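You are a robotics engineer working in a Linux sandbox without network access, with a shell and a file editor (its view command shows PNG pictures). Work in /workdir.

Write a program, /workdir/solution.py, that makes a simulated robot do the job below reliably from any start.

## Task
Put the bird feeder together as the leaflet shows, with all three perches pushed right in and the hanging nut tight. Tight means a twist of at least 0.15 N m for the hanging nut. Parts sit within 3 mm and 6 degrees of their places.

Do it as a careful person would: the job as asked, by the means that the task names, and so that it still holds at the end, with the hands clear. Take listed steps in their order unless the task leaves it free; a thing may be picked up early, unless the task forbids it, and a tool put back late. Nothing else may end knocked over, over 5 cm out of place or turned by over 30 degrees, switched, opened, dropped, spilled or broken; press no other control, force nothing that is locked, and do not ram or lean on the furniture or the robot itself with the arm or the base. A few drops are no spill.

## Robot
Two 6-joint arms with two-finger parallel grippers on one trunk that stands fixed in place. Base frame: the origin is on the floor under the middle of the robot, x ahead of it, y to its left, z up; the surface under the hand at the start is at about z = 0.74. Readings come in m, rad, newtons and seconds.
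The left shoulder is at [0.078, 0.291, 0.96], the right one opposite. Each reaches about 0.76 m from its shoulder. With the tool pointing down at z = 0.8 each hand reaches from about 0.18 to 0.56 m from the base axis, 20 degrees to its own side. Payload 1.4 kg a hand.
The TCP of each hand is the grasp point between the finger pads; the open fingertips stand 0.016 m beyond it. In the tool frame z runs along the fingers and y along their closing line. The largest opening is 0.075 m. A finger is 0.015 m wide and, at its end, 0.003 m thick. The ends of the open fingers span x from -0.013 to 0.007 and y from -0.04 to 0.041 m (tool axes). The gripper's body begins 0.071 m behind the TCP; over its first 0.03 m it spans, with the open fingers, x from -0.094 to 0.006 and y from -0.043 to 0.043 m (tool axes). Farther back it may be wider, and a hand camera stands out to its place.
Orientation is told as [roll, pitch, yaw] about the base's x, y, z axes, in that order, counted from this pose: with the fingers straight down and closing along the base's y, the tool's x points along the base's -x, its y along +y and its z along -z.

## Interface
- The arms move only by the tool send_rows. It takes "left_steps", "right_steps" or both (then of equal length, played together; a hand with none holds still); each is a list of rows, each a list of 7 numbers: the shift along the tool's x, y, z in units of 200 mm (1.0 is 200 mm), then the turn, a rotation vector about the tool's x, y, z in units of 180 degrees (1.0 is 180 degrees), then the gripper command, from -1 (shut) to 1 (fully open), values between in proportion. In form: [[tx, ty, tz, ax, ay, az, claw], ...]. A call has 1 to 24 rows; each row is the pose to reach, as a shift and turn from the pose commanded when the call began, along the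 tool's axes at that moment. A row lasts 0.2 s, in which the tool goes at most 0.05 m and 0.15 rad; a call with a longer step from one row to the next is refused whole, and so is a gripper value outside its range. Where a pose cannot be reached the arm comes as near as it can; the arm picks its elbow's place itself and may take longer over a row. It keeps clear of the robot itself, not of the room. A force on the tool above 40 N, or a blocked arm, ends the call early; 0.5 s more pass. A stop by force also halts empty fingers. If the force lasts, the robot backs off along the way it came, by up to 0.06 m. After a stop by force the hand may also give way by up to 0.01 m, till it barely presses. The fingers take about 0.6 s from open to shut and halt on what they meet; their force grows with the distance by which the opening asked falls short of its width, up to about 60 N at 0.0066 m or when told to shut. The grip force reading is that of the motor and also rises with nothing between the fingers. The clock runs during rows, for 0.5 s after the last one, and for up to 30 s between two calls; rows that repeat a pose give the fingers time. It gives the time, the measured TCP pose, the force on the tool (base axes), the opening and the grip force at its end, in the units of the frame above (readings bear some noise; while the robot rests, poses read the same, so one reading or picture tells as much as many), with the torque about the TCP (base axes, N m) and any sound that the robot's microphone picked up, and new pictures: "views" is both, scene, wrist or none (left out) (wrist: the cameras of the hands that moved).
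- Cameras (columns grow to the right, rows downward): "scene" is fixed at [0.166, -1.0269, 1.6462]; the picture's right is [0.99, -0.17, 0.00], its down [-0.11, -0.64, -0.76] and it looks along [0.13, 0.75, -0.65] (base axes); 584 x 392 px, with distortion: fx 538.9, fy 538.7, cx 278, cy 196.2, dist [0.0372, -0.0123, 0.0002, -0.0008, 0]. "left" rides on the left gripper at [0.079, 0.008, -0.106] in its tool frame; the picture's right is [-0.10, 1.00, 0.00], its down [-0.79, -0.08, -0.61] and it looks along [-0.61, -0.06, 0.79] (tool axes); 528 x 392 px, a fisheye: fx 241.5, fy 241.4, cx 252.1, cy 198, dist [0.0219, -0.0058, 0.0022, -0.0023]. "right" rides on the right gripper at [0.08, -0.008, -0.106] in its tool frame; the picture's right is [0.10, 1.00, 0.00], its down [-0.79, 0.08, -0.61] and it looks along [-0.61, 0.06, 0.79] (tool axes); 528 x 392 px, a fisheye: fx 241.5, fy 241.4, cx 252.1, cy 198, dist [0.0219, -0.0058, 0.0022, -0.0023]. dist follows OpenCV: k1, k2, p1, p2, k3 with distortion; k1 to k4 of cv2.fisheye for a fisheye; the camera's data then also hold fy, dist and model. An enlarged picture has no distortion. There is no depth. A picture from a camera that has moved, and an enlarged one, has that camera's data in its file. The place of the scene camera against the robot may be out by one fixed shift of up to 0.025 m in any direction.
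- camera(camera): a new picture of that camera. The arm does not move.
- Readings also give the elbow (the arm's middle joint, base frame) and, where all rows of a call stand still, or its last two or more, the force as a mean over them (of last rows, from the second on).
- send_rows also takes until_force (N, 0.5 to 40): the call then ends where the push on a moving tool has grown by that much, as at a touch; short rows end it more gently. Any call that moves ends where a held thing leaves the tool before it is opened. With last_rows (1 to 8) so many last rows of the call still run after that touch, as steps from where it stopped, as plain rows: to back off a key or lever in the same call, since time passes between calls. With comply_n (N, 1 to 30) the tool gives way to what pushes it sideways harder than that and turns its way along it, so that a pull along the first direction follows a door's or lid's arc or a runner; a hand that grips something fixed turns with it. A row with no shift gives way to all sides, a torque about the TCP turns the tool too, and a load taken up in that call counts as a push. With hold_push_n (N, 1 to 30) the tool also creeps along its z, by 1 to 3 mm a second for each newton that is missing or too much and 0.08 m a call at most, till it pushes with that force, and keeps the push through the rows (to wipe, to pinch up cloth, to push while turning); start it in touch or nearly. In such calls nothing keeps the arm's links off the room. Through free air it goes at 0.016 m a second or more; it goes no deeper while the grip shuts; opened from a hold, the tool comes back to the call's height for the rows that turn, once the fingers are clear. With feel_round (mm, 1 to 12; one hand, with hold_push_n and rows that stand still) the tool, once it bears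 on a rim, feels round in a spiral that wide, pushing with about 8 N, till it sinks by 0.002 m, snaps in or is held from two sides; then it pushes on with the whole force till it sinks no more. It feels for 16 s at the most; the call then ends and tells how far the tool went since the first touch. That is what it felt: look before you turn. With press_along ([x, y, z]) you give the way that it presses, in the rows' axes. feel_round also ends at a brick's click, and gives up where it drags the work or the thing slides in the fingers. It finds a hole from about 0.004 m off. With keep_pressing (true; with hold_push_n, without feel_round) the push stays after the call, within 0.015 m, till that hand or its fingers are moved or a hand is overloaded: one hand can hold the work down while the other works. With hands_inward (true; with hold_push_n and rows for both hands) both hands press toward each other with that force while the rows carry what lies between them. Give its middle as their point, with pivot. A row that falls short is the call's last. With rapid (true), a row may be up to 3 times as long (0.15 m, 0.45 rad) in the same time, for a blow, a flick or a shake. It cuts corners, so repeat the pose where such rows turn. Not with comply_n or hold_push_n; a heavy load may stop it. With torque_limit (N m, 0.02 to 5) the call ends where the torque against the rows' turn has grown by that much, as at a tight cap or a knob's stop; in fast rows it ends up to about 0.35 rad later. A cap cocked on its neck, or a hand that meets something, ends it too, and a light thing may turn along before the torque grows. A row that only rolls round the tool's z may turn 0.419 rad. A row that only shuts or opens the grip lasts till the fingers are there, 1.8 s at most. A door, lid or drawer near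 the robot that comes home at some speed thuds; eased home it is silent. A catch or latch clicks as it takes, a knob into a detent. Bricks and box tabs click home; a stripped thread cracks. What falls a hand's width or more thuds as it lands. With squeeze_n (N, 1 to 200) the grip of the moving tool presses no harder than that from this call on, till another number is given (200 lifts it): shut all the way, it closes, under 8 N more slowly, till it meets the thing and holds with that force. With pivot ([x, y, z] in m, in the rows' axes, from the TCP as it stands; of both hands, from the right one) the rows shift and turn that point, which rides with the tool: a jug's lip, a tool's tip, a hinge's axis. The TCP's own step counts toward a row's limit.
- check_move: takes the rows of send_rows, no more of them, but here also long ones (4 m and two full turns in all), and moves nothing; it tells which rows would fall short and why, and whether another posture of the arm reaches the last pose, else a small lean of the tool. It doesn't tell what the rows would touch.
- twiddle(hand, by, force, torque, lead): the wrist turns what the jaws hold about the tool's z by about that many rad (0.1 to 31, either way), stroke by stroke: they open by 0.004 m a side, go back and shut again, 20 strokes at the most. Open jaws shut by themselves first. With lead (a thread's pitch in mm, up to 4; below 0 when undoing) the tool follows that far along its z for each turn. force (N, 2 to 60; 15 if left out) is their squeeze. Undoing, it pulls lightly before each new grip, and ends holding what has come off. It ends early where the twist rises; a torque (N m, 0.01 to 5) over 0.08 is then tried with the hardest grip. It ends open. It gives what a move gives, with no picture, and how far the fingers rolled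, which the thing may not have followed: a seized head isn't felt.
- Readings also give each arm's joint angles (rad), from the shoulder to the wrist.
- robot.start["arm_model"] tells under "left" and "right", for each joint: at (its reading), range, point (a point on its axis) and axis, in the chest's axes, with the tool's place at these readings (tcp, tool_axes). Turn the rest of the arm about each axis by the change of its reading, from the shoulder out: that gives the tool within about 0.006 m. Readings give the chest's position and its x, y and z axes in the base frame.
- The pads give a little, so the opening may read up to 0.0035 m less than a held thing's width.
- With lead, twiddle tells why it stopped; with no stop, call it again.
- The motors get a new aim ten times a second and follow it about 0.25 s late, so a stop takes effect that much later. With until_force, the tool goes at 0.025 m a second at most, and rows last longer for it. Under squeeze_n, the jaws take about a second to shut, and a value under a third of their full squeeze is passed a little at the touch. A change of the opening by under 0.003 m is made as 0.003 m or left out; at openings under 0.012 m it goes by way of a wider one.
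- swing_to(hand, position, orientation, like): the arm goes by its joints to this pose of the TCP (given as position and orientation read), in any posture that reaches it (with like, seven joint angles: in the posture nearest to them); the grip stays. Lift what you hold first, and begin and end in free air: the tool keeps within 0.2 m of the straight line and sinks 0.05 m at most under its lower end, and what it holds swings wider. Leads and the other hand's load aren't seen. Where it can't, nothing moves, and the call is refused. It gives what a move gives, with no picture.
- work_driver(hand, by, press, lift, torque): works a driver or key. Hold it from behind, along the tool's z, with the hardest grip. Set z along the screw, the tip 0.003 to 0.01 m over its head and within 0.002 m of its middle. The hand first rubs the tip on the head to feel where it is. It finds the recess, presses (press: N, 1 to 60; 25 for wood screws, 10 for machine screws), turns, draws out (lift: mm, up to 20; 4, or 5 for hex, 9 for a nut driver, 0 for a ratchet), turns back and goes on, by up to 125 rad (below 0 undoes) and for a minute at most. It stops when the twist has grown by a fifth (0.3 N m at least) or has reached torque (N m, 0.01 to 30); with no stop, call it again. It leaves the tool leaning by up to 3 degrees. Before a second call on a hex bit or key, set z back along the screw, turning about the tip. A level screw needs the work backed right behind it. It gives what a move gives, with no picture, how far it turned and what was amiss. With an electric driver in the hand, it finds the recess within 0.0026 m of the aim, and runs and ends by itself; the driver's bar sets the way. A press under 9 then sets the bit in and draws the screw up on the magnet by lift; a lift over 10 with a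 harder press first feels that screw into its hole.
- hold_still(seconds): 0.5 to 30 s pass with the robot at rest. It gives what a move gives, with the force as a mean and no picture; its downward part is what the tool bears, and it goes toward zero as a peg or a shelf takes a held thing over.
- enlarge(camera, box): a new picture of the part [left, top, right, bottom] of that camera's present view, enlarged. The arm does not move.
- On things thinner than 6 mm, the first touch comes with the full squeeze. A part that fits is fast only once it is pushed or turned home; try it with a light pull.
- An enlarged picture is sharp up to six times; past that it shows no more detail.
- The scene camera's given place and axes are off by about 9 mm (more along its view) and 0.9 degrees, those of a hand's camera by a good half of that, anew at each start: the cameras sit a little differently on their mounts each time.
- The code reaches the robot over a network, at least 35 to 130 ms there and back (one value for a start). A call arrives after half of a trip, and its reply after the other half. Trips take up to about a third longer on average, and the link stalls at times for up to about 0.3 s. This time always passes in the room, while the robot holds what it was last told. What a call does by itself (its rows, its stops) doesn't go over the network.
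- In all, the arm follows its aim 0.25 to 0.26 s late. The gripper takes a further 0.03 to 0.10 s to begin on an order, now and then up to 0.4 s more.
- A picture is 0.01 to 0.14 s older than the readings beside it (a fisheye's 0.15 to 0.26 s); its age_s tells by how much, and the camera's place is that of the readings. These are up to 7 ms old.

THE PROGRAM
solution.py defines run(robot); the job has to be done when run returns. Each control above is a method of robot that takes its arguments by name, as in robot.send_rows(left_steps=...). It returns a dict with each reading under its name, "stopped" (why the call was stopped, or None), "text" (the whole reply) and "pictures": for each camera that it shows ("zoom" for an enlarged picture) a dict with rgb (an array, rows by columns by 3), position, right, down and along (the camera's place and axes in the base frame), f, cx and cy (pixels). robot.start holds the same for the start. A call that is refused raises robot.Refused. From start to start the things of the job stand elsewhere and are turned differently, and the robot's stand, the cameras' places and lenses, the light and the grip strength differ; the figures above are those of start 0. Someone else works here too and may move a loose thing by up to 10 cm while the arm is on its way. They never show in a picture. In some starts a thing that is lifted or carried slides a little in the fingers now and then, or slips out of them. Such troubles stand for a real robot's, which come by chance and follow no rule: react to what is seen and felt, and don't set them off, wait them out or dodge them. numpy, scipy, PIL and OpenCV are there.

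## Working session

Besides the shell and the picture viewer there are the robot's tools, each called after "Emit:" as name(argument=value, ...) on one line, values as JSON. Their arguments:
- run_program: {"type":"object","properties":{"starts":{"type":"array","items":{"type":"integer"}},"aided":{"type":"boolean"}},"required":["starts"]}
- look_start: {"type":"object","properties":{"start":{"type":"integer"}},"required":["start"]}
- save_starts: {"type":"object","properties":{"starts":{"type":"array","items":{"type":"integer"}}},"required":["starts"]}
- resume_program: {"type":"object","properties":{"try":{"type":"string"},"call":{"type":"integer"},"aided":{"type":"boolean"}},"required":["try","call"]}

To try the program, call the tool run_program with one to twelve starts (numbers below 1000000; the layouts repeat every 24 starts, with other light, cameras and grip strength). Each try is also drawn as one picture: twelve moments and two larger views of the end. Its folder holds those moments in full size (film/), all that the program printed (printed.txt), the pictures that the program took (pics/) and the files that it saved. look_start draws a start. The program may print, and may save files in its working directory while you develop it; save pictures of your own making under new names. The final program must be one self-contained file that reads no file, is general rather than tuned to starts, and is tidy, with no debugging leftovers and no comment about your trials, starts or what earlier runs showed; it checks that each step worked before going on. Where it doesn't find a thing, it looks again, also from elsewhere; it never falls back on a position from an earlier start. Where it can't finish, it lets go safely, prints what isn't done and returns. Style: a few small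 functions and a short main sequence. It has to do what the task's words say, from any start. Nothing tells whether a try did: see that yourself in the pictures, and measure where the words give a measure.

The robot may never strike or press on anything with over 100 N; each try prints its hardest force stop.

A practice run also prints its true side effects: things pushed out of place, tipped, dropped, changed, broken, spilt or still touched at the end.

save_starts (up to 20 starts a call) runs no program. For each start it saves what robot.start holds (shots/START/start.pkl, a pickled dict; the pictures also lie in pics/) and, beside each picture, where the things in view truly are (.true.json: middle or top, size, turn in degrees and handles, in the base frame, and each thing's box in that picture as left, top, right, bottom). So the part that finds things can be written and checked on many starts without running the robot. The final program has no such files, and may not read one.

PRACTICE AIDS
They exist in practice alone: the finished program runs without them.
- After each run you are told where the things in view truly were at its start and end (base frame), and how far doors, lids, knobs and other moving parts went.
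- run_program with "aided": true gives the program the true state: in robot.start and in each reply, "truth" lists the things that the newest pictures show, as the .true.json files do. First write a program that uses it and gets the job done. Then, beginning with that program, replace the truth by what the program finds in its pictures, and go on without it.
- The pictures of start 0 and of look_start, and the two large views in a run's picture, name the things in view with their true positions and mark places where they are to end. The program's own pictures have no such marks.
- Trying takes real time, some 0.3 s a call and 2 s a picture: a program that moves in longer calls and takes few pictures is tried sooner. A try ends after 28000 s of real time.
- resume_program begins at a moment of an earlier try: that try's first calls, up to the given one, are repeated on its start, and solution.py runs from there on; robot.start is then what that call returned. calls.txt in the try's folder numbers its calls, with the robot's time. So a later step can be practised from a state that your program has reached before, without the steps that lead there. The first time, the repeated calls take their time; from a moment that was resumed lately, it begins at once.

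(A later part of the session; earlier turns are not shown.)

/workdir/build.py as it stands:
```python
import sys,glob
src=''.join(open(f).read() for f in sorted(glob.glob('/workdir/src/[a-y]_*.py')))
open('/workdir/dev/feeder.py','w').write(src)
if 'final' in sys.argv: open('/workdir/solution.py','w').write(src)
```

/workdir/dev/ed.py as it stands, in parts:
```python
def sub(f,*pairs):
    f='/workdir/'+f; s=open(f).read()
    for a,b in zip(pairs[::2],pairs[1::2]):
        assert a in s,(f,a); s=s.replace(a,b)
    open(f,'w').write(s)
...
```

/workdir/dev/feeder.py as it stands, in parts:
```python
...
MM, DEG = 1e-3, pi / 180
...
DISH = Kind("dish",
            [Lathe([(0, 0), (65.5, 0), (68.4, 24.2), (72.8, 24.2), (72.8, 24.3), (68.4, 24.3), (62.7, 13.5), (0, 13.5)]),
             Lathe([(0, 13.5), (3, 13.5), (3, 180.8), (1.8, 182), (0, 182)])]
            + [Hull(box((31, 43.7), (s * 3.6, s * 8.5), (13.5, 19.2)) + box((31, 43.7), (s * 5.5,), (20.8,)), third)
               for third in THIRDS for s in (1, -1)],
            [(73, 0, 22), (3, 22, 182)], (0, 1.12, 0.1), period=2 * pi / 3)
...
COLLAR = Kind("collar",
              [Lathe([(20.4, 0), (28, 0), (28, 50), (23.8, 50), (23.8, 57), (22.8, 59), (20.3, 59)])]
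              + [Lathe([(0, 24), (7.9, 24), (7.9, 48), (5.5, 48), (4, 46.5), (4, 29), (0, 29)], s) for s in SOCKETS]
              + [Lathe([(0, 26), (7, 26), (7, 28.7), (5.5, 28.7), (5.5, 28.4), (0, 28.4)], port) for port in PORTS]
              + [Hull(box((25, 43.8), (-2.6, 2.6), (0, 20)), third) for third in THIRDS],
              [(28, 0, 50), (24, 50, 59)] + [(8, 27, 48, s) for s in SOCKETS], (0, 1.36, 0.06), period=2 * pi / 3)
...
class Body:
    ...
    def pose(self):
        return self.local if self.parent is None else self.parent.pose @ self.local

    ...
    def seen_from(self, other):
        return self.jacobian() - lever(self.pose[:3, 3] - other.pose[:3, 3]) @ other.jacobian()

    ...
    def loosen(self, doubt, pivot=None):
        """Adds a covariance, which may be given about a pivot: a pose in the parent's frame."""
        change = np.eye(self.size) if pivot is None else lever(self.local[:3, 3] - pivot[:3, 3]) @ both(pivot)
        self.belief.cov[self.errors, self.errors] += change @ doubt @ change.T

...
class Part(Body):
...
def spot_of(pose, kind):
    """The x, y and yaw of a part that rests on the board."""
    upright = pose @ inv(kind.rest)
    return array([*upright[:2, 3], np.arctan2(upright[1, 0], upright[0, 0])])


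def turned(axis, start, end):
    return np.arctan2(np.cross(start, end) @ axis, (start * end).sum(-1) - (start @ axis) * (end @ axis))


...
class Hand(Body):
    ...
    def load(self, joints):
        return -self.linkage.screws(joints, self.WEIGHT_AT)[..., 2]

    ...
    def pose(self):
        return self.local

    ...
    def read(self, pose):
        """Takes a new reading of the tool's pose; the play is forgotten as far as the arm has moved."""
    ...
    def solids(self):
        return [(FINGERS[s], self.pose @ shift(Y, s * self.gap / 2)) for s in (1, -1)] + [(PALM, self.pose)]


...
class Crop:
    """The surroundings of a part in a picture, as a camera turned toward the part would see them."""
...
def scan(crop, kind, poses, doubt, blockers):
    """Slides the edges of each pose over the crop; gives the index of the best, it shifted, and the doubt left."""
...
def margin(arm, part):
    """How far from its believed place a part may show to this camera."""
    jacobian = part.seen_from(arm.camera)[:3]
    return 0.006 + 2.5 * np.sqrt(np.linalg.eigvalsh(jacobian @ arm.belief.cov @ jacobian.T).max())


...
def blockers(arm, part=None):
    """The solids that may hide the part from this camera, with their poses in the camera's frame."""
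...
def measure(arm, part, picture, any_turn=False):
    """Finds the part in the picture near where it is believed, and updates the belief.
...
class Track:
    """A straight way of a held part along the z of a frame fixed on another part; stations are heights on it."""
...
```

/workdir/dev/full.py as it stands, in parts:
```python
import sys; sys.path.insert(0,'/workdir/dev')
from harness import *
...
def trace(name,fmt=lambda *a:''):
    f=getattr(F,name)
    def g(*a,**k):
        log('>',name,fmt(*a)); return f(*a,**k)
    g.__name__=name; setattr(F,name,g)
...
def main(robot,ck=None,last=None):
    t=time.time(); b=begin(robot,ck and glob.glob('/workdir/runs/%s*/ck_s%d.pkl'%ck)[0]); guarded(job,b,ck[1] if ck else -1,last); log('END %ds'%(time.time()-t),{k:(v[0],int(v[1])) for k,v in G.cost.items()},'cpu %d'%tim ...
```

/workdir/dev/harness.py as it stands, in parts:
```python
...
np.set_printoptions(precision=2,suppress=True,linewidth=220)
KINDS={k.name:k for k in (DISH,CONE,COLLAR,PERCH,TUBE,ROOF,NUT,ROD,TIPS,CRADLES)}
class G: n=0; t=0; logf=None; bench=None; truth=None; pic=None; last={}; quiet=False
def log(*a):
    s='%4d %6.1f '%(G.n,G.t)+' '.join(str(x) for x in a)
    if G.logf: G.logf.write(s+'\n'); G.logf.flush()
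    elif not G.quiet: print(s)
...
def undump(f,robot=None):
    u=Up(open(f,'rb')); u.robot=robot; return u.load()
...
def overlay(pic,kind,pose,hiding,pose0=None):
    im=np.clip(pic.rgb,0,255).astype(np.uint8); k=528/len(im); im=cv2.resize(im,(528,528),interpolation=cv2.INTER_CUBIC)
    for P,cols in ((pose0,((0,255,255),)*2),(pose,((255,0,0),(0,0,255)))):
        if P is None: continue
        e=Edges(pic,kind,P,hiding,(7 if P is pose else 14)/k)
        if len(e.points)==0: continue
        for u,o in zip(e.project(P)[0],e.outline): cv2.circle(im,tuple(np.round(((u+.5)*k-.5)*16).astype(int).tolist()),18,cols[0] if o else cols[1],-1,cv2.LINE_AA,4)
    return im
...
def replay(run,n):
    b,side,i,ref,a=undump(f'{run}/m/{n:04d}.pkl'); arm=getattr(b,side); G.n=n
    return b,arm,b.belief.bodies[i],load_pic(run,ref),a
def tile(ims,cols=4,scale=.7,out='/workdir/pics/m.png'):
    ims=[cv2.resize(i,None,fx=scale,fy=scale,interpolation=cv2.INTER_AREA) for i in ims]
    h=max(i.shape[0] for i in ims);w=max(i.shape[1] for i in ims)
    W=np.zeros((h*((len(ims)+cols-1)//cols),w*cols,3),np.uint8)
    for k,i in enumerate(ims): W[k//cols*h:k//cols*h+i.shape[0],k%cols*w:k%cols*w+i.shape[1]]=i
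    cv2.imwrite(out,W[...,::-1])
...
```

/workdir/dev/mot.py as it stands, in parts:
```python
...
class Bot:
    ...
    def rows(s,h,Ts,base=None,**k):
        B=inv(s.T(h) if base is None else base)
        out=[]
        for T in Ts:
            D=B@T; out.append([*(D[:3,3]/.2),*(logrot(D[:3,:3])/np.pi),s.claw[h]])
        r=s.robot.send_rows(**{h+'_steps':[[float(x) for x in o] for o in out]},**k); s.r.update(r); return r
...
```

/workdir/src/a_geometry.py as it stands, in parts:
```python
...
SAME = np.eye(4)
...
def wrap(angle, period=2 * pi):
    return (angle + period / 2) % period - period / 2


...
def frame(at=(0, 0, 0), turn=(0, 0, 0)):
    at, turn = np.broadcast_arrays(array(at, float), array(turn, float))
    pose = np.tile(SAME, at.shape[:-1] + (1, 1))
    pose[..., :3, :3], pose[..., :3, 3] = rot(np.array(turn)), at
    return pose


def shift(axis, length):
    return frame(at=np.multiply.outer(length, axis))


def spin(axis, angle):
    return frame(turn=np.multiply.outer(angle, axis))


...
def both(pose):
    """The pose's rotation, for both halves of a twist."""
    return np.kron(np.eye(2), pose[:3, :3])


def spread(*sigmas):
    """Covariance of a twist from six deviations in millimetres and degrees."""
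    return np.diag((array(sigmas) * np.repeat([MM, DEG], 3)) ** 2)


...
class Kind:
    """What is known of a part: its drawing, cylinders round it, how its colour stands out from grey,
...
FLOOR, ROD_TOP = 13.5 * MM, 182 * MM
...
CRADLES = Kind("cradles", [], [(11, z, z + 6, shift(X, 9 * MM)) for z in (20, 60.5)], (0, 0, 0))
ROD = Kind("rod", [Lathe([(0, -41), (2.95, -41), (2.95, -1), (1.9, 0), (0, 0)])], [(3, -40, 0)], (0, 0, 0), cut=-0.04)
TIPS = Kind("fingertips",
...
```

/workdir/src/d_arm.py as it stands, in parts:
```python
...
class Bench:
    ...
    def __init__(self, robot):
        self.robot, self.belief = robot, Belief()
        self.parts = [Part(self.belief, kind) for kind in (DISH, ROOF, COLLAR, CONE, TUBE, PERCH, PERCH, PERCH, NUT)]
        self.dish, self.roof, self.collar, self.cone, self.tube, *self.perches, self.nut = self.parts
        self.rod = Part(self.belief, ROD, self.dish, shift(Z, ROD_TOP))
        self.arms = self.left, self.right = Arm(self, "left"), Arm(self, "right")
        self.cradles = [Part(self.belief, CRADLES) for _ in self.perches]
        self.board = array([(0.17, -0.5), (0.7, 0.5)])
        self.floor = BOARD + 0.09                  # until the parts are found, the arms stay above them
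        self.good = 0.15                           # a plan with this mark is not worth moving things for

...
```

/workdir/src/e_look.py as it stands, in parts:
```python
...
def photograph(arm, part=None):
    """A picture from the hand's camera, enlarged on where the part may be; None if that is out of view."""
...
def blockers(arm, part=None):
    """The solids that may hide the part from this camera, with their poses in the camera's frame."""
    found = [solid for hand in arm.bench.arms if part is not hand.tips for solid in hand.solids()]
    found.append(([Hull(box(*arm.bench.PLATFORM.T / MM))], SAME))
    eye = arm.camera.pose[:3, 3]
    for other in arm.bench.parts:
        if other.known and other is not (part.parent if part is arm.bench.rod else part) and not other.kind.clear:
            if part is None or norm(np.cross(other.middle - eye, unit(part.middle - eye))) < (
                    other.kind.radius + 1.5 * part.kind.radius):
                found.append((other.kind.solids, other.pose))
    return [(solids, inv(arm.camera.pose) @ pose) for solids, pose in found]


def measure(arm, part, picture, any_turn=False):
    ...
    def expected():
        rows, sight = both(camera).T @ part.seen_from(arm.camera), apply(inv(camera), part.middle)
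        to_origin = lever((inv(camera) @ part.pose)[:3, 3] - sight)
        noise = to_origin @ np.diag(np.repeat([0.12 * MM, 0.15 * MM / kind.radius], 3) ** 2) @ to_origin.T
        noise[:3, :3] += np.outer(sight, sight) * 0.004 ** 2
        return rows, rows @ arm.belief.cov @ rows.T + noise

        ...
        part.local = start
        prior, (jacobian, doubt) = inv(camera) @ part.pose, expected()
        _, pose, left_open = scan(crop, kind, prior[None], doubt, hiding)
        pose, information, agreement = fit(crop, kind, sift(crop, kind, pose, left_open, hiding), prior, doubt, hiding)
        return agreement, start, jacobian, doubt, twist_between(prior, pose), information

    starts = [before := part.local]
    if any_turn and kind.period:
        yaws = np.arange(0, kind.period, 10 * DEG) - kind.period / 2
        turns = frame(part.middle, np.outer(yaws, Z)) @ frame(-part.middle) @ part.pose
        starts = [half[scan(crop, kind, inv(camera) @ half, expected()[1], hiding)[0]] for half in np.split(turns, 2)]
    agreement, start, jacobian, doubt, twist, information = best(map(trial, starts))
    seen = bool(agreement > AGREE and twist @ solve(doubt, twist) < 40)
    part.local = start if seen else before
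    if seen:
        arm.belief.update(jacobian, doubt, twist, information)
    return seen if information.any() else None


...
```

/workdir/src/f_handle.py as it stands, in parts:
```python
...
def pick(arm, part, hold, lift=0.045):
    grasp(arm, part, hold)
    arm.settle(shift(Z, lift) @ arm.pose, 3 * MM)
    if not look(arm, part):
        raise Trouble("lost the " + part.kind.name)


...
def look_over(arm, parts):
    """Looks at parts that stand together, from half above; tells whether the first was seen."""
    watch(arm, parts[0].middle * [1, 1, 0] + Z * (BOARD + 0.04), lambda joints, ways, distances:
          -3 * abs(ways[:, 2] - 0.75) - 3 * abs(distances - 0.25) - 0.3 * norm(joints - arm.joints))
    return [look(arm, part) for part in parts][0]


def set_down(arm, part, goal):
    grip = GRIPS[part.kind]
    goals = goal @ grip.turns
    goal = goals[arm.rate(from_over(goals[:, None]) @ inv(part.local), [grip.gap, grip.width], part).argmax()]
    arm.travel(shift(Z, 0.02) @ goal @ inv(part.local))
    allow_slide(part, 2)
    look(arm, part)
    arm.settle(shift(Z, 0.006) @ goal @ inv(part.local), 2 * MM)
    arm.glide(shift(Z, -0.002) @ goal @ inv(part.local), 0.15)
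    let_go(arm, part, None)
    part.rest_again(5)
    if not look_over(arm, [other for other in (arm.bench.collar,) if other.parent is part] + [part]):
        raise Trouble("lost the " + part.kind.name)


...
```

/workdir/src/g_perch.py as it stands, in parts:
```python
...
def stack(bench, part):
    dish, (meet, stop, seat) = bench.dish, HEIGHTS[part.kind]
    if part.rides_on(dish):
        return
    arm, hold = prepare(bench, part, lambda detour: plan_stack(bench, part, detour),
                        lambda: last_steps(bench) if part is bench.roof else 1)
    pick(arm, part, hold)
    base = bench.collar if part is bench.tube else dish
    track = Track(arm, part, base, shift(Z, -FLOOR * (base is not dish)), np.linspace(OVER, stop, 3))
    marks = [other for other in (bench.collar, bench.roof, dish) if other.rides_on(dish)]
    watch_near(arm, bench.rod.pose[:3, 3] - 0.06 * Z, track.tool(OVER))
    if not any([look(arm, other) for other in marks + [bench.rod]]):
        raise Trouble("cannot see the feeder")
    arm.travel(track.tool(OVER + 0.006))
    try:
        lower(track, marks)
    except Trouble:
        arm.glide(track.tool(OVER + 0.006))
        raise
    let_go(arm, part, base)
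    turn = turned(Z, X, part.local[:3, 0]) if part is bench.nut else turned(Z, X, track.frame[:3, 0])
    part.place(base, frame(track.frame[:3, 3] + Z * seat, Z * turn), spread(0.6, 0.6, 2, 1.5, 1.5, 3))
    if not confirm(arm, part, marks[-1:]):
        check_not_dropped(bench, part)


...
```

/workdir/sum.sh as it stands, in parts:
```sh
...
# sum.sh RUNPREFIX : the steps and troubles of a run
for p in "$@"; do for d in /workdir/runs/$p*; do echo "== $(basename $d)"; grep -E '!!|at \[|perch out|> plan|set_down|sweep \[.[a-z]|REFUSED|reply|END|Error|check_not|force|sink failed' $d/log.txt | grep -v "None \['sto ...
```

```bash
cd /workdir; cat > /tmp/t3.py <<'E'
import sys; sys.path.insert(0,'/workdir/dev')
from harness import *
import re
G.quiet=True
for run in sorted(glob.glob('runs/0[2-5]*')):
  if not os.path.exists(run+'/log.txt'): continue
  txt=open(run+'/log.txt').read()
  if 'resumed' in txt[:200]: continue
  s=int(run.split('start')[1])%24
  T=json.load(open(glob.glob(f'shots/{s}/pics/*scene*.true.json')[0])); T=T if isinstance(T,list) else T.get('things',T)
  true=[t['yaw']+30 for t in T if 'dish' in t['name']][0]
  out=[]
  for l in txt.split('\n'):
    if ' see ' in l and 'dish ok' in l and int(l.split()[0])<50:
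        n=int(l.split()[0])
        try: b,arm,part,pic,a=replay(run,n)
        except Exception as e: continue
        part.local=part.local@spin(Z,np.random.uniform(-1,1))
        if not a: part.loosen(spread(0,0,0,0,0,10))
        cam=arm.camera.pose; crop=Crop(pic,DISH,inv(cam)@part.pose,margin(arm,part))
        turns=part.pose@spin(Z,np.arange(12)*10*DEG); rows=both(cam).T@part.seen_from(arm.camera)
        k=scan(crop,DISH,inv(cam)@turns,rows@b.belief.cov@rows.T,blockers(arm,part))[0]
        e1=wrap(spot_of(turns[k],DISH)[2]/DEG-true,120)
        F.measure(arm,part,pic,True); e2=wrap(spot_of(part.pose,DISH)[2]/DEG-true,120)
        out.append('%d/%d(%.2f)'%(e1,e2,np.ptp([f['agree'] for f in G.fits])))
  print(run,' '.join(out),flush=True)
E
timeout 500 python3 /tmp/t3.py 2>&1 | cut -c1-250 | head -30
```

```text
runs/050_start10 -7/0(0.04)
runs/051_start10 1/0(0.02)
runs/056_start7 1/-2(0.04) 0/-2(0.02) -8/-3(0.05) -11/-7(0.04) -9/-39(0.00)
runs/057_start7 -3/-2(0.04) -2/0(0.04) 0/0(0.03) 2/0(0.04) 15/17(0.02) -3/0(0.00) -2/0(0.04) 46/-18(0.01) 4/0(0.00) 2/-1(0.03) -2/0(0.04) -8/0(0.01) -9/0(0.05)
runs/058_start40 -5/-2(0.07) 1/0(0.04) -25/0(0.04) -17/-21(0.01) -25/0(0.02) -15/0(0.05) -1/0(0.04) 1/0(0.03) 53/-17(0.02) -17/-1(0.01) 0/0(0.01) -2/0(0.04) 0/0(0.05)
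```

```bash
cd /workdir; cat > /tmp/t4.py <<'E'
import sys; sys.path.insert(0,'/workdir/dev')
from harness import *
import re
G.quiet=True
L0=Kind("lugs", DISH.solids[2:], [(44, 13.5, 21)], (0,0,0))
L1=Kind("lugs", DISH.solids[2:], [(44, 13.5, 21)], (-0.05,0,0))
for run in sorted(glob.glob('runs/0[2-5]*')):
  if not os.path.exists(run+'/log.txt'): continue
  txt=open(run+'/log.txt').read()
  if 'resumed' in txt[:200]: continue
  s=int(run.split('start')[1])%24
  T=json.load(open(glob.glob(f'shots/{s}/pics/*scene*.true.json')[0])); T=T if isinstance(T,list) else T.get('things',T)
  true=[t['yaw']+30 for t in T if 'dish' in t['name']][0]
  out=[]
  for l in txt.split('\n'):
    if ' see ' in l and 'dish ok' in l and int(l.split()[0])<110:
        n=int(l.split()[0])
        try: b,arm,part,pic,a=replay(run,n)
        except Exception as e: continue
        part.local=part.local@spin(Z,np.random.uniform(-1,1))
        if not a: part.loosen(spread(0,0,0,0,0,10))
        F.measure(arm,part,pic,False); e=[]
        for LUGS in (L0,L1):
            back=inv(arm.camera.pose); crop=Crop(pic,LUGS,back@part.pose,0.005)
            turns=part.pose@spin(Z,np.arange(-60,60,3)*DEG)
            k=scan(crop,LUGS,back@turns,spread(.3,.3,.3,0,0,0),blockers(arm,part))[0]
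            e.append(wrap(spot_of(turns[k],DISH)[2]/DEG-true,120))
        out.append('%d/%d'%tuple(e))
  print(run,' '.join(out),flush=True)
E
time timeout 500 python3 /tmp/t4.py 2>&1 | cut -c1-250 | head -30
```

```text
runs/050_start10 0/0 -14/0 1/1 0/0 0/0
runs/051_start10 0/0 -11/0 0/0 -1/-1 0/-2 0/2
runs/056_start7 -3/-3 -18/-3 0/-9 0/-9 -2/-11 -21/-30 -20/-14 -21/-21 -21/-21 -22/-25 -21/-27 -19/-25 -20/-29
runs/057_start7 -1/-1 0/0 0/0 0/-2 1/1 1/1 0/-9 -9/-6 0/0 -1/-1 0/0 0/0 1/1 0/0 0/0 0/0 0/0 -10/-10 -11/-11 -13/-13 -10/-13
runs/058_start40 -2/-2 -1/1 0/2 0/0 0/0 -1/1 -3/-3 0/0 -5/-5 -5/-2 0/0 0/0 0/0 0/0 -1/-1 0/0
real	1m20.219s
user	1m20.134s
sys	0m0.735s
```

```bash
cd /workdir; grep -n 'set_down\|dish ok' runs/056*/log.txt | head -14 | cut -c1-100; cat > /tmp/t5.py <<'E'
import sys; sys.path.insert(0,'/workdir/dev')
from harness import *
G.quiet=True
L1=Kind("lugs", DISH.solids[2:], [(44, 13.5, 21)], (-0.05,0,0))
ims=[]
for run,idx in (('runs/050_start10',[1]),('runs/056_start7',[0,1,2,3,4]),('runs/057_start7',[6,7])):
  txt=open(run+'/log.txt').read()
  s=int(run.split('start')[1])%24
  T=json.load(open(glob.glob(f'shots/{s}/pics/*scene*.true.json')[0])); T=T if isinstance(T,list) else T.get('things',T)
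  true=[t['yaw']+30 for t in T if 'dish' in t['name']][0]
  ns=[int(l.split()[0]) for l in txt.split('\n') if ' see ' in l and 'dish ok' in l]
  for i in idx:
        n=ns[i]; b,arm,part,pic,a=replay(run,n)
        part.local=frame(part.pose[:3,3],Z*true*DEG)
        F.measure(arm,part,pic,False)
        back=inv(arm.camera.pose); crop=Crop(pic,L1,back@part.pose,0.005)
        im=overlay(crop,L1,back@part.pose,blockers(arm,part)); cv2.putText(im,'%s %d size %d'%(run[5:8],n,crop.size),(3,18),0,.55,(255,255,0),2); ims.append(im)
tile(ims,4,.7)
E
python3 /tmp/t5.py
```

```text
4:   9   16.6 see L dish ok agree 0.84 chi 4.7 size 117 [-17.   23.8  13.5  -2.9   1.    1.4] 0.6s
27:  29   39.6 see R dish ok agree 0.75 chi 1.6 size 57 [ 16.9 -14.9  -8.3  -1.2  -1.7  -1.4] 0.2s
38:  40   49.4 see R dish ok agree 0.92 chi 7.8 size 200 [-6.5 12.7  3.5  1.3 -0.2  0.4] 0.4s
39:  42   51.5 see R dish ok agree 0.89 chi 1.5 size 200 [-0.4  1.2  0.4  0.1  0.   0.1] 0.2s
41:  48   59.6 see R dish ok agree 0.93 chi 1.9 size 200 [ 3.   0.9  2.   0.3 -0.7 -0.8] 0.3s
42:  48   59.6 > set_down right dish [ 0.42 -0.15]
43:  50   62.6 see R dish ok agree 0.86 chi 0.4 size 197 [ 0.2 -0.3  0.2 -0.1  0.1  0.3] 0.3s
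45:  58   74.8 see R dish ok agree 0.81 chi 1.7 size 186 [-2.3  2.4  1.2 -0.1  0.1  0.7] 0.3s
52:  74  107.7 see R dish ok agree 0.97 chi 13.3 size 200 [-3.5  0.6  1.3 -0.1  1.  -0.2] 0.4s
56:  79  113.0 see R dish ok agree 0.95 chi 7.2 size 200 [ 1.7 -2.7  0.  -0.3 -0.2 -0.2] 0.3s
66:  91  127.6 see R dish ok agree 0.91 chi 2.6 size 200 [-0.8  0.8  0.3  0.2  0.2  0.1] 0.3s
70:  96  134.8 see R dish ok agree 0.76 chi 11.5 size 200 [-0.9 -4.8 -2.5 -0.5  0.2 -0.2] 0.3s
80: 106  145.9 see R dish ok agree 0.88 chi 3.6 size 200 [-1.2  1.9 -1.1  0.3  0.2  0.1] 0.3s
81: 108  148.0 see R dish ok agree 0.84 chi 1.4 size 200 [ 0.2 -0.2 -0.5  0.   0.  -0.1] 0.3s
```

View /workdir/pics/m.png

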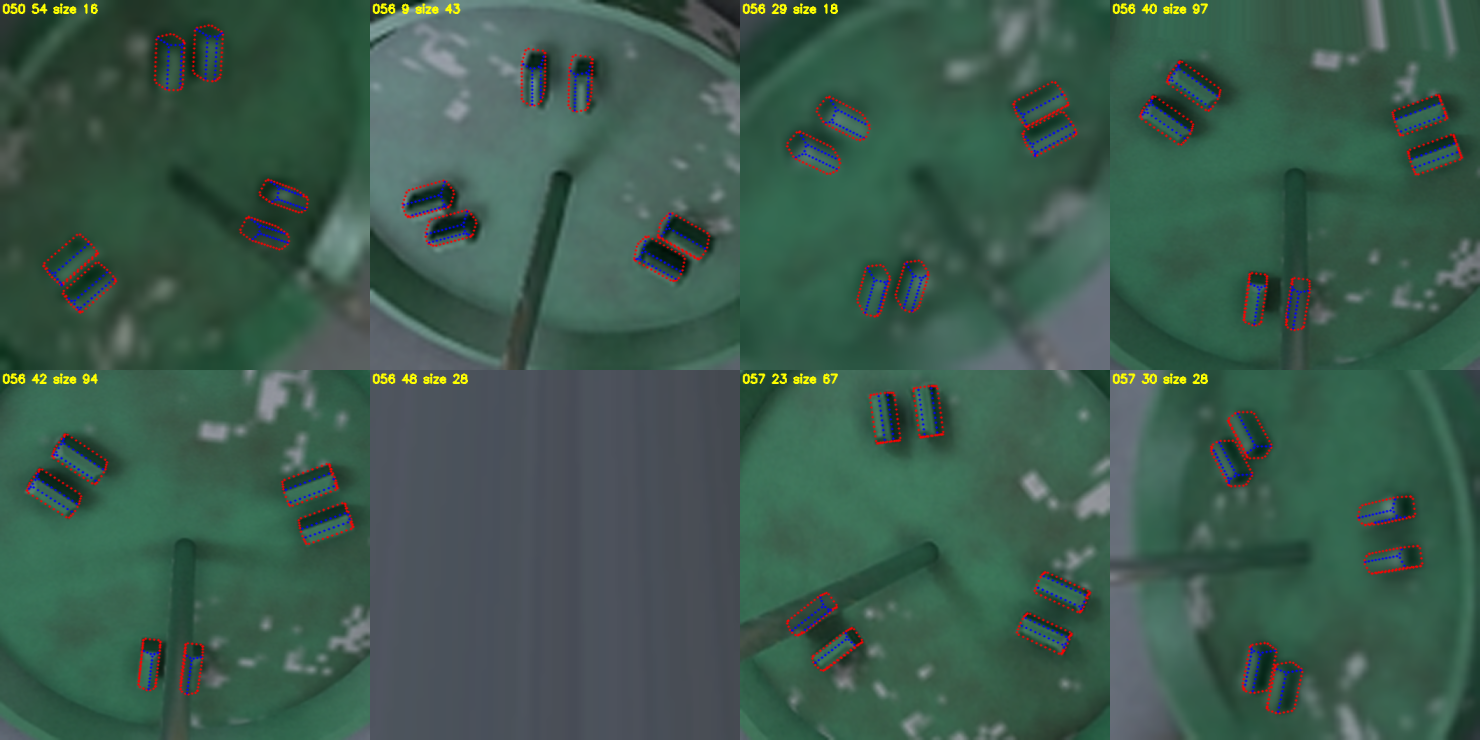

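```bash
cd /workdir; cat > /tmp/e2.py <<'E'
import sys; sys.path.insert(0,'dev')
from ed import *
sub('src/a_geometry.py','''ROD = Kind("rod"''','''LUGS = Kind("lugs", DISH.solids[2:], [(44, 13.5, 21)], (0, 0, 0), period=DISH.period)
ROD = Kind("rod"''')
sub('src/d_arm.py','''        self.rod = Part(self.belief, ROD, self.dish, shift(Z, ROD_TOP))
''','''        self.rod, self.lugs = Part(self.belief, ROD, self.dish, shift(Z, ROD_TOP)), Part(self.belief, LUGS, self.dish)
''')
sub('src/e_look.py','''    eye = arm.camera.pose[:3, 3]
    for other in arm.bench.parts:
        if other.known and other is not (part.parent if part is arm.bench.rod else part) and not other.kind.clear:
''','''    eye, whole = arm.camera.pose[:3, 3], part.parent if part in (arm.bench.rod, arm.bench.lugs) else part
    for other in arm.bench.parts:
        if other.known and other is not whole and not other.kind.clear:
''','''        yaws = np.arange(0, kind.period, 10 * DEG) - kind.period / 2
        turns = frame(part.middle, np.outer(yaws, Z)) @ frame(-part.middle) @ part.pose
        starts = [half[scan(crop, kind, inv(camera) @ half, expected()[1], hiding)[0]] for half in np.split(turns, 2)]
''','''        turns = frame(part.middle, np.outer(np.arange(-18, 18) * kind.period / 36, Z)) @ frame(-part.middle) @ part.pose
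        starts = [before @ inv(part.pose) @ half[scan(crop, kind, inv(camera) @ half, expected()[1], hiding)[0]]
                  for half in np.split(turns, 2)]
''')
sub('src/f_handle.py','''def set_down(arm''','''def find_lugs(arm):
    """Looks closely at the lugs, which alone show how the dish is turned."""
    dish, lugs = arm.bench.dish, arm.bench.lugs
    if look_over(arm, [dish]) and (picture := photograph(arm, lugs)):
        dish.loosen(spread(0, 0, 0, 0, 0, 3))
        measure(arm, lugs, picture, any_turn=True)
        dish.local, lugs.local = lugs.pose, SAME


def set_down(arm''')
sub('src/g_perch.py','''    pick(arm, part, hold)
    base = bench.collar''','''    if part is bench.collar:
        find_lugs(arm)
    pick(arm, part, hold)
    base = bench.collar''')
sub('dev/harness.py','TIPS,CRADLES)','TIPS,CRADLES,LUGS)','''    b,side,i,ref,a=undump(f'{run}/m/{n:04d}.pkl'); arm=getattr(b,side); G.n=n
''','''    b,side,i,ref,a=undump(f'{run}/m/{n:04d}.pkl'); arm=getattr(b,side); G.n=n
    if not hasattr(b,'lugs'): b.lugs=Part(b.belief,LUGS,b.dish)
''')
E
python3 /tmp/e2.py; python3 build.py; cat > /tmp/t4.py <<'E'
import sys; sys.path.insert(0,'/workdir/dev')
from harness import *
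import re
G.quiet=True
for run in sorted(glob.glob('runs/0[2-5]*')):
  if not os.path.exists(run+'/log.txt'): continue
  txt=open(run+'/log.txt').read()
  if 'resumed' in txt[:200]: continue
  s=int(run.split('start')[1])%24
  T=json.load(open(glob.glob(f'shots/{s}/pics/*scene*.true.json')[0])); T=T if isinstance(T,list) else T.get('things',T)
  true=[t['yaw']+30 for t in T if 'dish' in t['name']][0]
  out=[]
  for l in txt.split('\n'):
    if 'grasp right dish' in l or 'grasp left dish' in l: break
    if ' see ' in l and 'dish ok' in l and int(l.split()[0])<135:
        n=int(l.split()[0]); e=[]
        for col in ((0,0,0),(-.05,0,0)):
            try: b,arm,part,pic,a=replay(run,n)
            except Exception as x: break
            LUGS.colour=array(col); np.random.seed(n)
            F.measure(arm,part,pic,bool(a))
            part.local=part.local@spin(Z,np.random.uniform(-1,1))
            part.loosen(spread(0,0,0,0,0,3))
            ok=F.measure(arm,b.lugs,pic,True)
            if G.last['size']<35: break
            e.append('%d(%d-%d)'%(wrap(spot_of(b.lugs.pose,DISH)[2]/DEG-true,120) if ok else 99,*sorted(100*f['agree'] for f in G.fits)))
        if e: out.append('/'.join(e))
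  print(run,' '.join(out),flush=True)
E
time timeout 550 python3 /tmp/t4.py 2>&1 | cut -c1-450 | head -30
```

```text
runs/050_start10 0(52-74)/0(33-74) 0(38-85)/0(25-72) 0(95-95)/99(50-53) 0(42-90)/99(29-44) 0(39-86)/0(32-75)
runs/051_start10 0(47-77)/0(25-72) 0(42-87)/99(19-41) 0(91-91)/99(51-53) 0(38-91)/99(26-43) 0(39-89)/0(34-73) 99(0-50)/99(0-42)
runs/056_start7 -1(79-80)/-1(73-75)
runs/057_start7 -1(81-82)/-1(73-75) 0(47-89)/0(26-81) 0(76-78)/0(75-75) 0(46-86)/-6(38-57) 0(54-92)/0(41-86) 0(68-69)/1(63-64) 0(89-91)/99(48-52) 0(39-96)/0(36-74) 0(50-69)/0(39-71) 0(50-89)/0(31-78) 0(42-88)/0(27-77) 0(47-88)/0(28-80) 0(46-90)/0(45-81)
runs/058_start40 -1(40-82)/-2(42-71) 0(34-88)/0(22-74) 0(51-76)/0(38-75) 0(45-84)/0(31-75) 0(54-80)/0(35-76) 0(53-92)/0(46-79) 0(55-68)/0(36-65) 0(82-89)/0(53-78) 99(0-0)/99(0-0) 0(69-84)/0(78-81) 0(63-86)/0(50-78) 0(47-87)/0(33-83) 0(59-88)/0(40-80) 0(32-74)/0(28-70) 0(39-93)/0(26-75) 0(31-93)/0(14-71) 0(45-87)/99(34-48) 0(38-72)/0(26-72)
real	1m41.603s
user	1m41.382s
sys	0m1.434s
```

```bash
cd /workdir; cat >> dev/full.py <<'E'
trace('find_lugs')
_wig=F.Track.wiggle
def wig(self,stop):
    log('   wiggle'); return _wig(self,stop)
F.Track.wiggle=wig
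def spoil_collar():
    init=F.Track.__init__
    def f(self,arm,part,*a):
        init(self,arm,part,*a)
        if part.kind is COLLAR: self.frame=self.frame@spin(Z,3*DEG)
    F.Track.__init__=f
E
cat > solution.py <<'E'
import sys; sys.path.insert(0,'/workdir/dev')
import full
def run(robot):
    full.spoil_collar()
    full.main(robot)
E
python3 build.py; python3 -c "
import sys; sys.path.insert(0,'dev'); import full"
```

```text
(no output)
```

Emit:
run_program(starts=[64], aided=true)

```text
start 64: the program ran to its end; ended at 726 s after 539 calls; force stops 0; side effects: none; picture: runs/059_start64/film.png
truly, at the start (base frame, m): feeder dish middle [0.252, 0.068, 0.84], turned -42.0 degrees; seed cone middle [0.244, 0.321, 0.762], turned 158.0 degrees; port collar middle [0.449, 0.221, 0.778], turned 99.0 degrees; perch middle [0.263, -0.094, 0.763], turned -90.0 degrees; perch middle [0.263, -0.154, 0.763], turned -90.0 degrees; perch middle [0.262, -0.214, 0.763], turned -90.0 degrees; seed tube middle [0.381, 0.42, 0.791], turned -155.0 degrees; feeder roof middle [0.447, -0.11, 0.765], turned 99.0 degrees; hanging nut middle [0.294, -0.253, 0.758], turned -88.0 degrees; bird feeder parts board middle [0.333, 0.076, 0.751], turned -90.0 degrees; bird feeder leaflet middle [0.645, 0.135, 0.873], turned -96.0 degrees
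truly, at the end (base frame, m): feeder dish middle [0.262, 0.095, 0.84], turned -72.0 degrees; seed cone middle [0.244, 0.321, 0.762], turned 158.0 degrees; port collar middle [0.449, 0.222, 0.778], turned 99.0 degrees; perch middle [0.263, -0.094, 0.763], turned -90.0 degrees; perch middle [0.263, -0.154, 0.763], turned -90.0 degrees; perch middle [0.262, -0.214, 0.763], turned -90.0 degrees; seed tube middle [0.381, 0.42, 0.791], turned -155.0 degrees; feeder roof middle [0.447, -0.11, 0.765], turned 99.0 degrees; hanging nut middle [0.294, -0.253, 0.758], turned -88.0 degrees; bird feeder parts board middle [0.333, 0.076, 0.751], turned -90.0 degrees; sponge middle [0.485, -0.605, 0.896]; coffee bean beaker middle [0.34, -0.7, 0.92], turned 90.0 degrees; bird feeder leaflet middle [0.645, 0.135, 0.873], turned -96.0 degrees
90 trouble: cannot find the tube
161 trouble: cannot find the tube
233 trouble: cannot find the tube
305 trouble: cannot find the tube
377 trouble: cannot find the tube
409 trouble: cannot find the tube
440 trouble: cannot find the tube
471 trouble: cannot find the tube
502 trouble: cannot find the tube
533 trouble: cannot find the tube
534 not done: cone
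```

```bash
cd /workdir; head -100 runs/059_start64/log.txt | cut -c1-200 | head -75
```

```text
   2    2.4 see L fingertips ok agree 0.83 chi 3.0 size 149 [ 6.5  1.5 -3.6  0.2 -0.2 -0.1] 0.1s
   5   10.3 see R fingertips ok agree 0.94 chi 8.1 size 149 [ 7.2 -6.7 -0.9 -0.2 -0.3 -0.2] 0.2s
   6   15.1 > sweep ['dish']
   9   16.1 see L dish NO agree 0.27 chi 13.1 size 161 vs 0.27 [ 22.4  27.2 -21.6   2.8  -0.6  10.7] 1.6s
  12   19.3 see R dish ok agree 0.74 chi 1.6 size 112 vs 0.74 [ -0.7 -20.9   4.2   0.6  -2.1  -1.5] 2.2s
  13   26.7   reply send_rows None ["left hand out of reach, approached as far as the arm can: row 20 (row 20: the arm would meet the robot's body; short by 0.002 m and 0.052 rad)"]
  14   27.6   reply send_rows None ["left hand out of reach, approached as far as the arm can: row 1 (row 1: the arm would meet the robot's body; short by 0.004 m and 0.122 rad)"]
  15   27.6 see L dish ok agree 0.73 chi 2.2 size 122 [-1.   3.  -3.5 -1.   1.9  0.1] 0.6s
  16   29.9   reply send_rows None ["left hand out of reach, approached as far as the arm can: row 3 (row 3: the arm would meet the robot's body; short by 0.01 m and 0.175 rad)"]
  17   30.7   reply send_rows None ["left hand out of reach, approached as far as the arm can: row 1 (row 1: the arm would meet the robot's body; short by 0.015 m and 0.122 rad)"]
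  18   30.7 see L dish ok agree 0.78 chi 5.9 size 200 [ 1.3  0.9  0.2  0.2  0.1 -0.3] 0.5s
  19   32.7   reply send_rows None ["left hand out of reach, approached as far as the arm can: row 2 (row 2: the arm would meet the robot's body; short by 0.006 m and 0.122 rad)"]
  20   33.5   reply send_rows None ["left hand out of reach, approached as far as the arm can: row 1 (row 1: the arm would meet the robot's body; short by 0.013 m and 0.122 rad)"]
  21   33.5 see L dish ok agree 0.79 chi 0.4 size 200 [-0.   0.   0.1 -0.   0.1 -0.1] 0.3s
  22   36.0   reply send_rows None ["left hand out of reach, approached as far as the arm can: row 6 (row 6: the arm would meet the robot's body; short by 0.008 m and 0.105 rad)"]
  23   36.7   reply send_rows None ["left hand out of reach, approached as far as the arm can: row 1 (row 1: the arm would meet the robot's body; short by 0.013 m and 0.122 rad)"]
  24   36.7 see L dish ok agree 0.77 chi 1.1 size 200 [ 1.   0.3 -0.3  0.1 -0.  -0. ] 0.5s
  25   38.5   reply send_rows None ["left hand out of reach, approached as far as the arm can: row 1 (row 1: the arm would meet the robot's body; short by 0.006 m and 0.052 rad)"]
  26   39.2   reply send_rows None ["left hand out of reach, approached as far as the arm can: row 1 (row 1: the arm would meet the robot's body; short by 0.009 m and 0.07 rad)"]
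  27   39.2 see L dish ok agree 0.76 chi 8.3 size 199 [ 0.3 -1.9  0.4 -0.2 -0.  -0.1] 0.4s
  28   40.9   reply send_rows None ["left hand out of reach, approached as far as the arm can: row 1 (row 1: the arm would meet the robot's body; short by 0.007 m and 0.052 rad)"]
  29   41.6   reply send_rows None ["left hand out of reach, approached as far as the arm can: row 1 (row 1: the arm would meet the robot's body; short by 0.014 m and 0.122 rad)"]
  30   41.6 see L dish ok agree 0.78 chi 0.7 size 200 [-0.  -0.1  0.3 -0.  -0.  -0.1] 0.4s
  37   56.7 see R dish ok agree 0.81 chi 4.4 size 195 [-6.3  9.   6.8  0.9  0.2 -0.1] 0.5s
  40   66.5 see R dish NO agree 0.13 chi 19.3 size 198 [ 9.9 -3.5  7.5 -0.3 -0.7 -0.5] 0.4s
  41   66.5 see R dish NO agree 0.14 chi 13.6 size 177 [22.5 -2.3  2.7 -0.1 -0.3 -9. ] 0.5s
  43   71.5 see R dish NO agree 0.13 chi 3.0 size 200 [-2.3  4.2  2.5  0.4 -0.3  0.1] 0.5s
  44   71.5 see R dish NO agree 0.16 chi 15.3 size 200 [ -5.5  19.8   1.3   0.3  -0.3 -18.5] 0.3s
  47   79.8 see R dish NO agree 0.11 chi 13.5 size 200 [ 4.5 -0.1 14.   1.  -0.7 -0.1] 0.5s
  48   79.8 see R dish NO agree 0.17 chi 15.8 size 198 [ -8.5  17.7   1.9   0.2  -0.2 -20.8] 0.5s
  50   85.1 see R dish NO agree 0.16 chi 6.0 size 200 [ 6.   2.5  1.9  0.9 -0.5 -0.3] 0.5s
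  51   85.1 see R dish NO agree 0.19 chi 6.0 size 180 [ 7.2  1.1  3.1  0.3 -0.3 14.9] 0.5s
  53   90.6 see R dish NO agree 0.19 chi 15.2 size 200 [ 7.8 -4.7  2.4 -0.4 -0.6 -0.7] 0.5s
  54   90.6 see R dish NO agree 0.25 chi 57.6 size 179 [35.  32.7  2.9  0.4 -0.3  2.5] 0.4s
  58   98.3 > sweep ['roof', 'collar', 'cone', 'tube', 'perch', 'perch', 'perch', 'nut']
  61   99.7 see L roof ok agree 0.66 chi 15.9 size 102 [ 20.4 -40.4 -11.    0.5   0.9   0.6] 0.2s
  62   99.7 see L collar ok agree 0.80 chi 11.0 size 160 vs 0.80 [14.4  6.7  3.2  0.7  0.   1. ] 3.0s
  63   99.7 see L cone ok agree 0.73 chi 2.0 size 75 [ 0.7 -0.3  2.3 -0.1 -0.2  0.1] 0.2s
  64   99.7 see L perch NO agree 0.24 chi 9.6 size 81 vs 0.23 [ -9.  -22.5   4.2   1.5  -0.4  -4. ] 0.8s
  65   99.7 see L perch NO agree 0.31 chi 3.9 size 86 vs 0.30 [ -9.3 -13.5   1.1   1.   -0.   -1.2] 0.9s
  66   99.7 see L perch NO agree 0.31 chi 0.9 size 81 vs 0.26 [-6.7 -4.3 -0.3  0.6 -0.  -1.6] 0.6s
  67   99.7 see L perch NO agree 0.32 chi 4.8 size 86 vs 0.30 [-10.1 -15.    1.9   0.4  -0.   -1.7] 0.6s
  68   99.7 see L perch NO agree 0.33 chi 0.2 size 81 vs 0.32 [-3.4 -0.2 -0.7  0.2 -0.  -2.1] 0.7s
  69   99.7 see L perch NO agree 0.31 chi 5.1 size 86 vs 0.30 [ -7.6 -16.7   2.1  -0.9   0.   -2.9] 0.9s
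  70   99.7 see L nut NO agree 0.24 chi 2.0 size 58 vs 0.20 [-2.  -0.9  0.1 -3.8 -1.6 -3.1] 1.7s
  71   99.7 see L nut NO agree 0.25 chi 2.6 size 61 vs 0.25 [ 3.3 -3.4  0.1  1.   2.1 12.3] 1.7s
  74  116.9 see R perch ok agree 0.93 chi 0.6 size 87 vs 0.49 [-5.2 -2.5  1.4  0.  -0.4 -0.8] 0.8s
  75  116.9 see R perch ok agree 0.97 chi 0.9 size 105 vs 0.53 [-7.8 -1.7  0.7 -0.  -0.6 -0.8] 1.0s
  76  116.9 see R perch ok agree 0.96 chi 8.5 size 107 vs 0.48 [24.4  1.2  1.9 -0.  -0.2 -0.4] 1.0s
  77  116.9 see R nut ok agree 0.85 chi 3.0 size 83 vs 0.85 [-10.5   4.1  -0.8  -0.9  -0.7   1.8] 2.8s
  90  148.6 !! trouble: cannot find the tube
  90  148.6    at [('attempt', 1738), ('survey', 1224), ('find', 1193)]
  92  150.3 see L fingertips NO agree 0.10 chi 0.1 size 196 [-0.2  0.   0.3 -0.   0.   0. ] 0.2s
  94  153.2 see L fingertips NO agree 0.07 chi 0.1 size 196 [-0.2  0.   0.  -0.   0.   0. ] 0.2s
  97  158.0 see R fingertips NO agree 0.02 chi 0.0 size 192 [-0.1 -0.   0.1  0.   0.  -0. ] 0.2s
  99  160.8 see R fingertips NO agree 0.04 chi 0.1 size 192 [-0.   0.1 -0.  -0.  -0.   0. ] 0.1s
 100  162.8 > sweep []
 103  171.5   reply send_rows None ["left hand out of reach, approached as far as the arm can: row 3 (row 3: the arm would meet the robot's body; short by 0.003 m and 0.052 rad)"]
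 104  171.5 see L dish NO agree 0.21 chi 9.3 size 200 [ 6.8 -2.   3.6 -0.9 -0.3  0.2] 0.6s
 105  171.5 see L dish NO agree 0.21 chi 12.1 size 200 [ 12.8 -11.1  -2.4   0.1   0.8   7.5] 0.6s
 107  177.5 see L dish NO agree 0.22 chi 18.9 size 189 [ 1.4 12.8  3.9  1.8  0.3  0.1] 0.7s
 108  177.5 see L dish NO agree 0.25 chi 25.0 size 109 [-2.3 32.6  3.   0.9  0.2  4. ] 0.5s
 111  188.0 see L dish NO agree 0.21 chi 18.5 size 200 [ 7.  -4.   8.7 -1.1 -1.5  0.3] 0.6s
 112  188.0 see L dish NO agree 0.22 chi 18.3 size 188 [ 15.1 -14.2   5.2  -0.6  -0.9  17.5] 0.6s
 114  193.5 see L dish NO agree 0.25 chi 14.6 size 200 [2.9 9.1 5.2 1.4 0.  0.1] 0.6s
 115  193.5 see L dish NO agree 0.29 chi 36.6 size 123 [-1.7 38.2  1.3  0.8  0.3 15.3] 0.4s
 117  199.1 see L dish NO agree 0.25 chi 30.7 size 200 [12.2 12.3 -5.2  1.4 -2.  -0. ] 0.6s
 118  199.1 see L dish NO agree 0.42 chi 52.6 size 183 [37.  32.5 -3.1  0.9 -2.6 -5.1] 0.5s
 120  203.9 see L dish NO agree 0.21 chi 21.3 size 200 [ 8.5  6.3  0.2  0.2 -1.1 -0.1] 0.5s
 121  203.9 see L dish ok agree 0.74 chi 26.1 size 186 [12.3 25.2  3.6 -0.5 -0.7 -1.8] 0.5s
 128  219.8 see R dish ok agree 0.79 chi 3.4 size 200 [ 1.6  3.7  1.1  0.3  0.1 -0.1] 0.4s
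 130  224.6 see R dish ok agree 0.83 chi 6.6 size 200 [ 1.4  4.8  9.5  0.8 -0.3 -0. ] 0.4s
 133  233.8 see R dish ok agree 0.91 chi 4.9 size 200 [ 1.5  4.2  0.   0.7 -0.2  0.1] 0.5s
 135  239.2 see R dish ok agree 0.67 chi 16.3 size 128 [-1.4  6.4 -1.4  0.8  0.3  0.2] 0.4s
 138  245.8 see R dish ok agree 0.76 chi 3.3 size 200 [ 0.9 -0.9 -2.1 -0.3  0.1 -0.1] 0.5s
```

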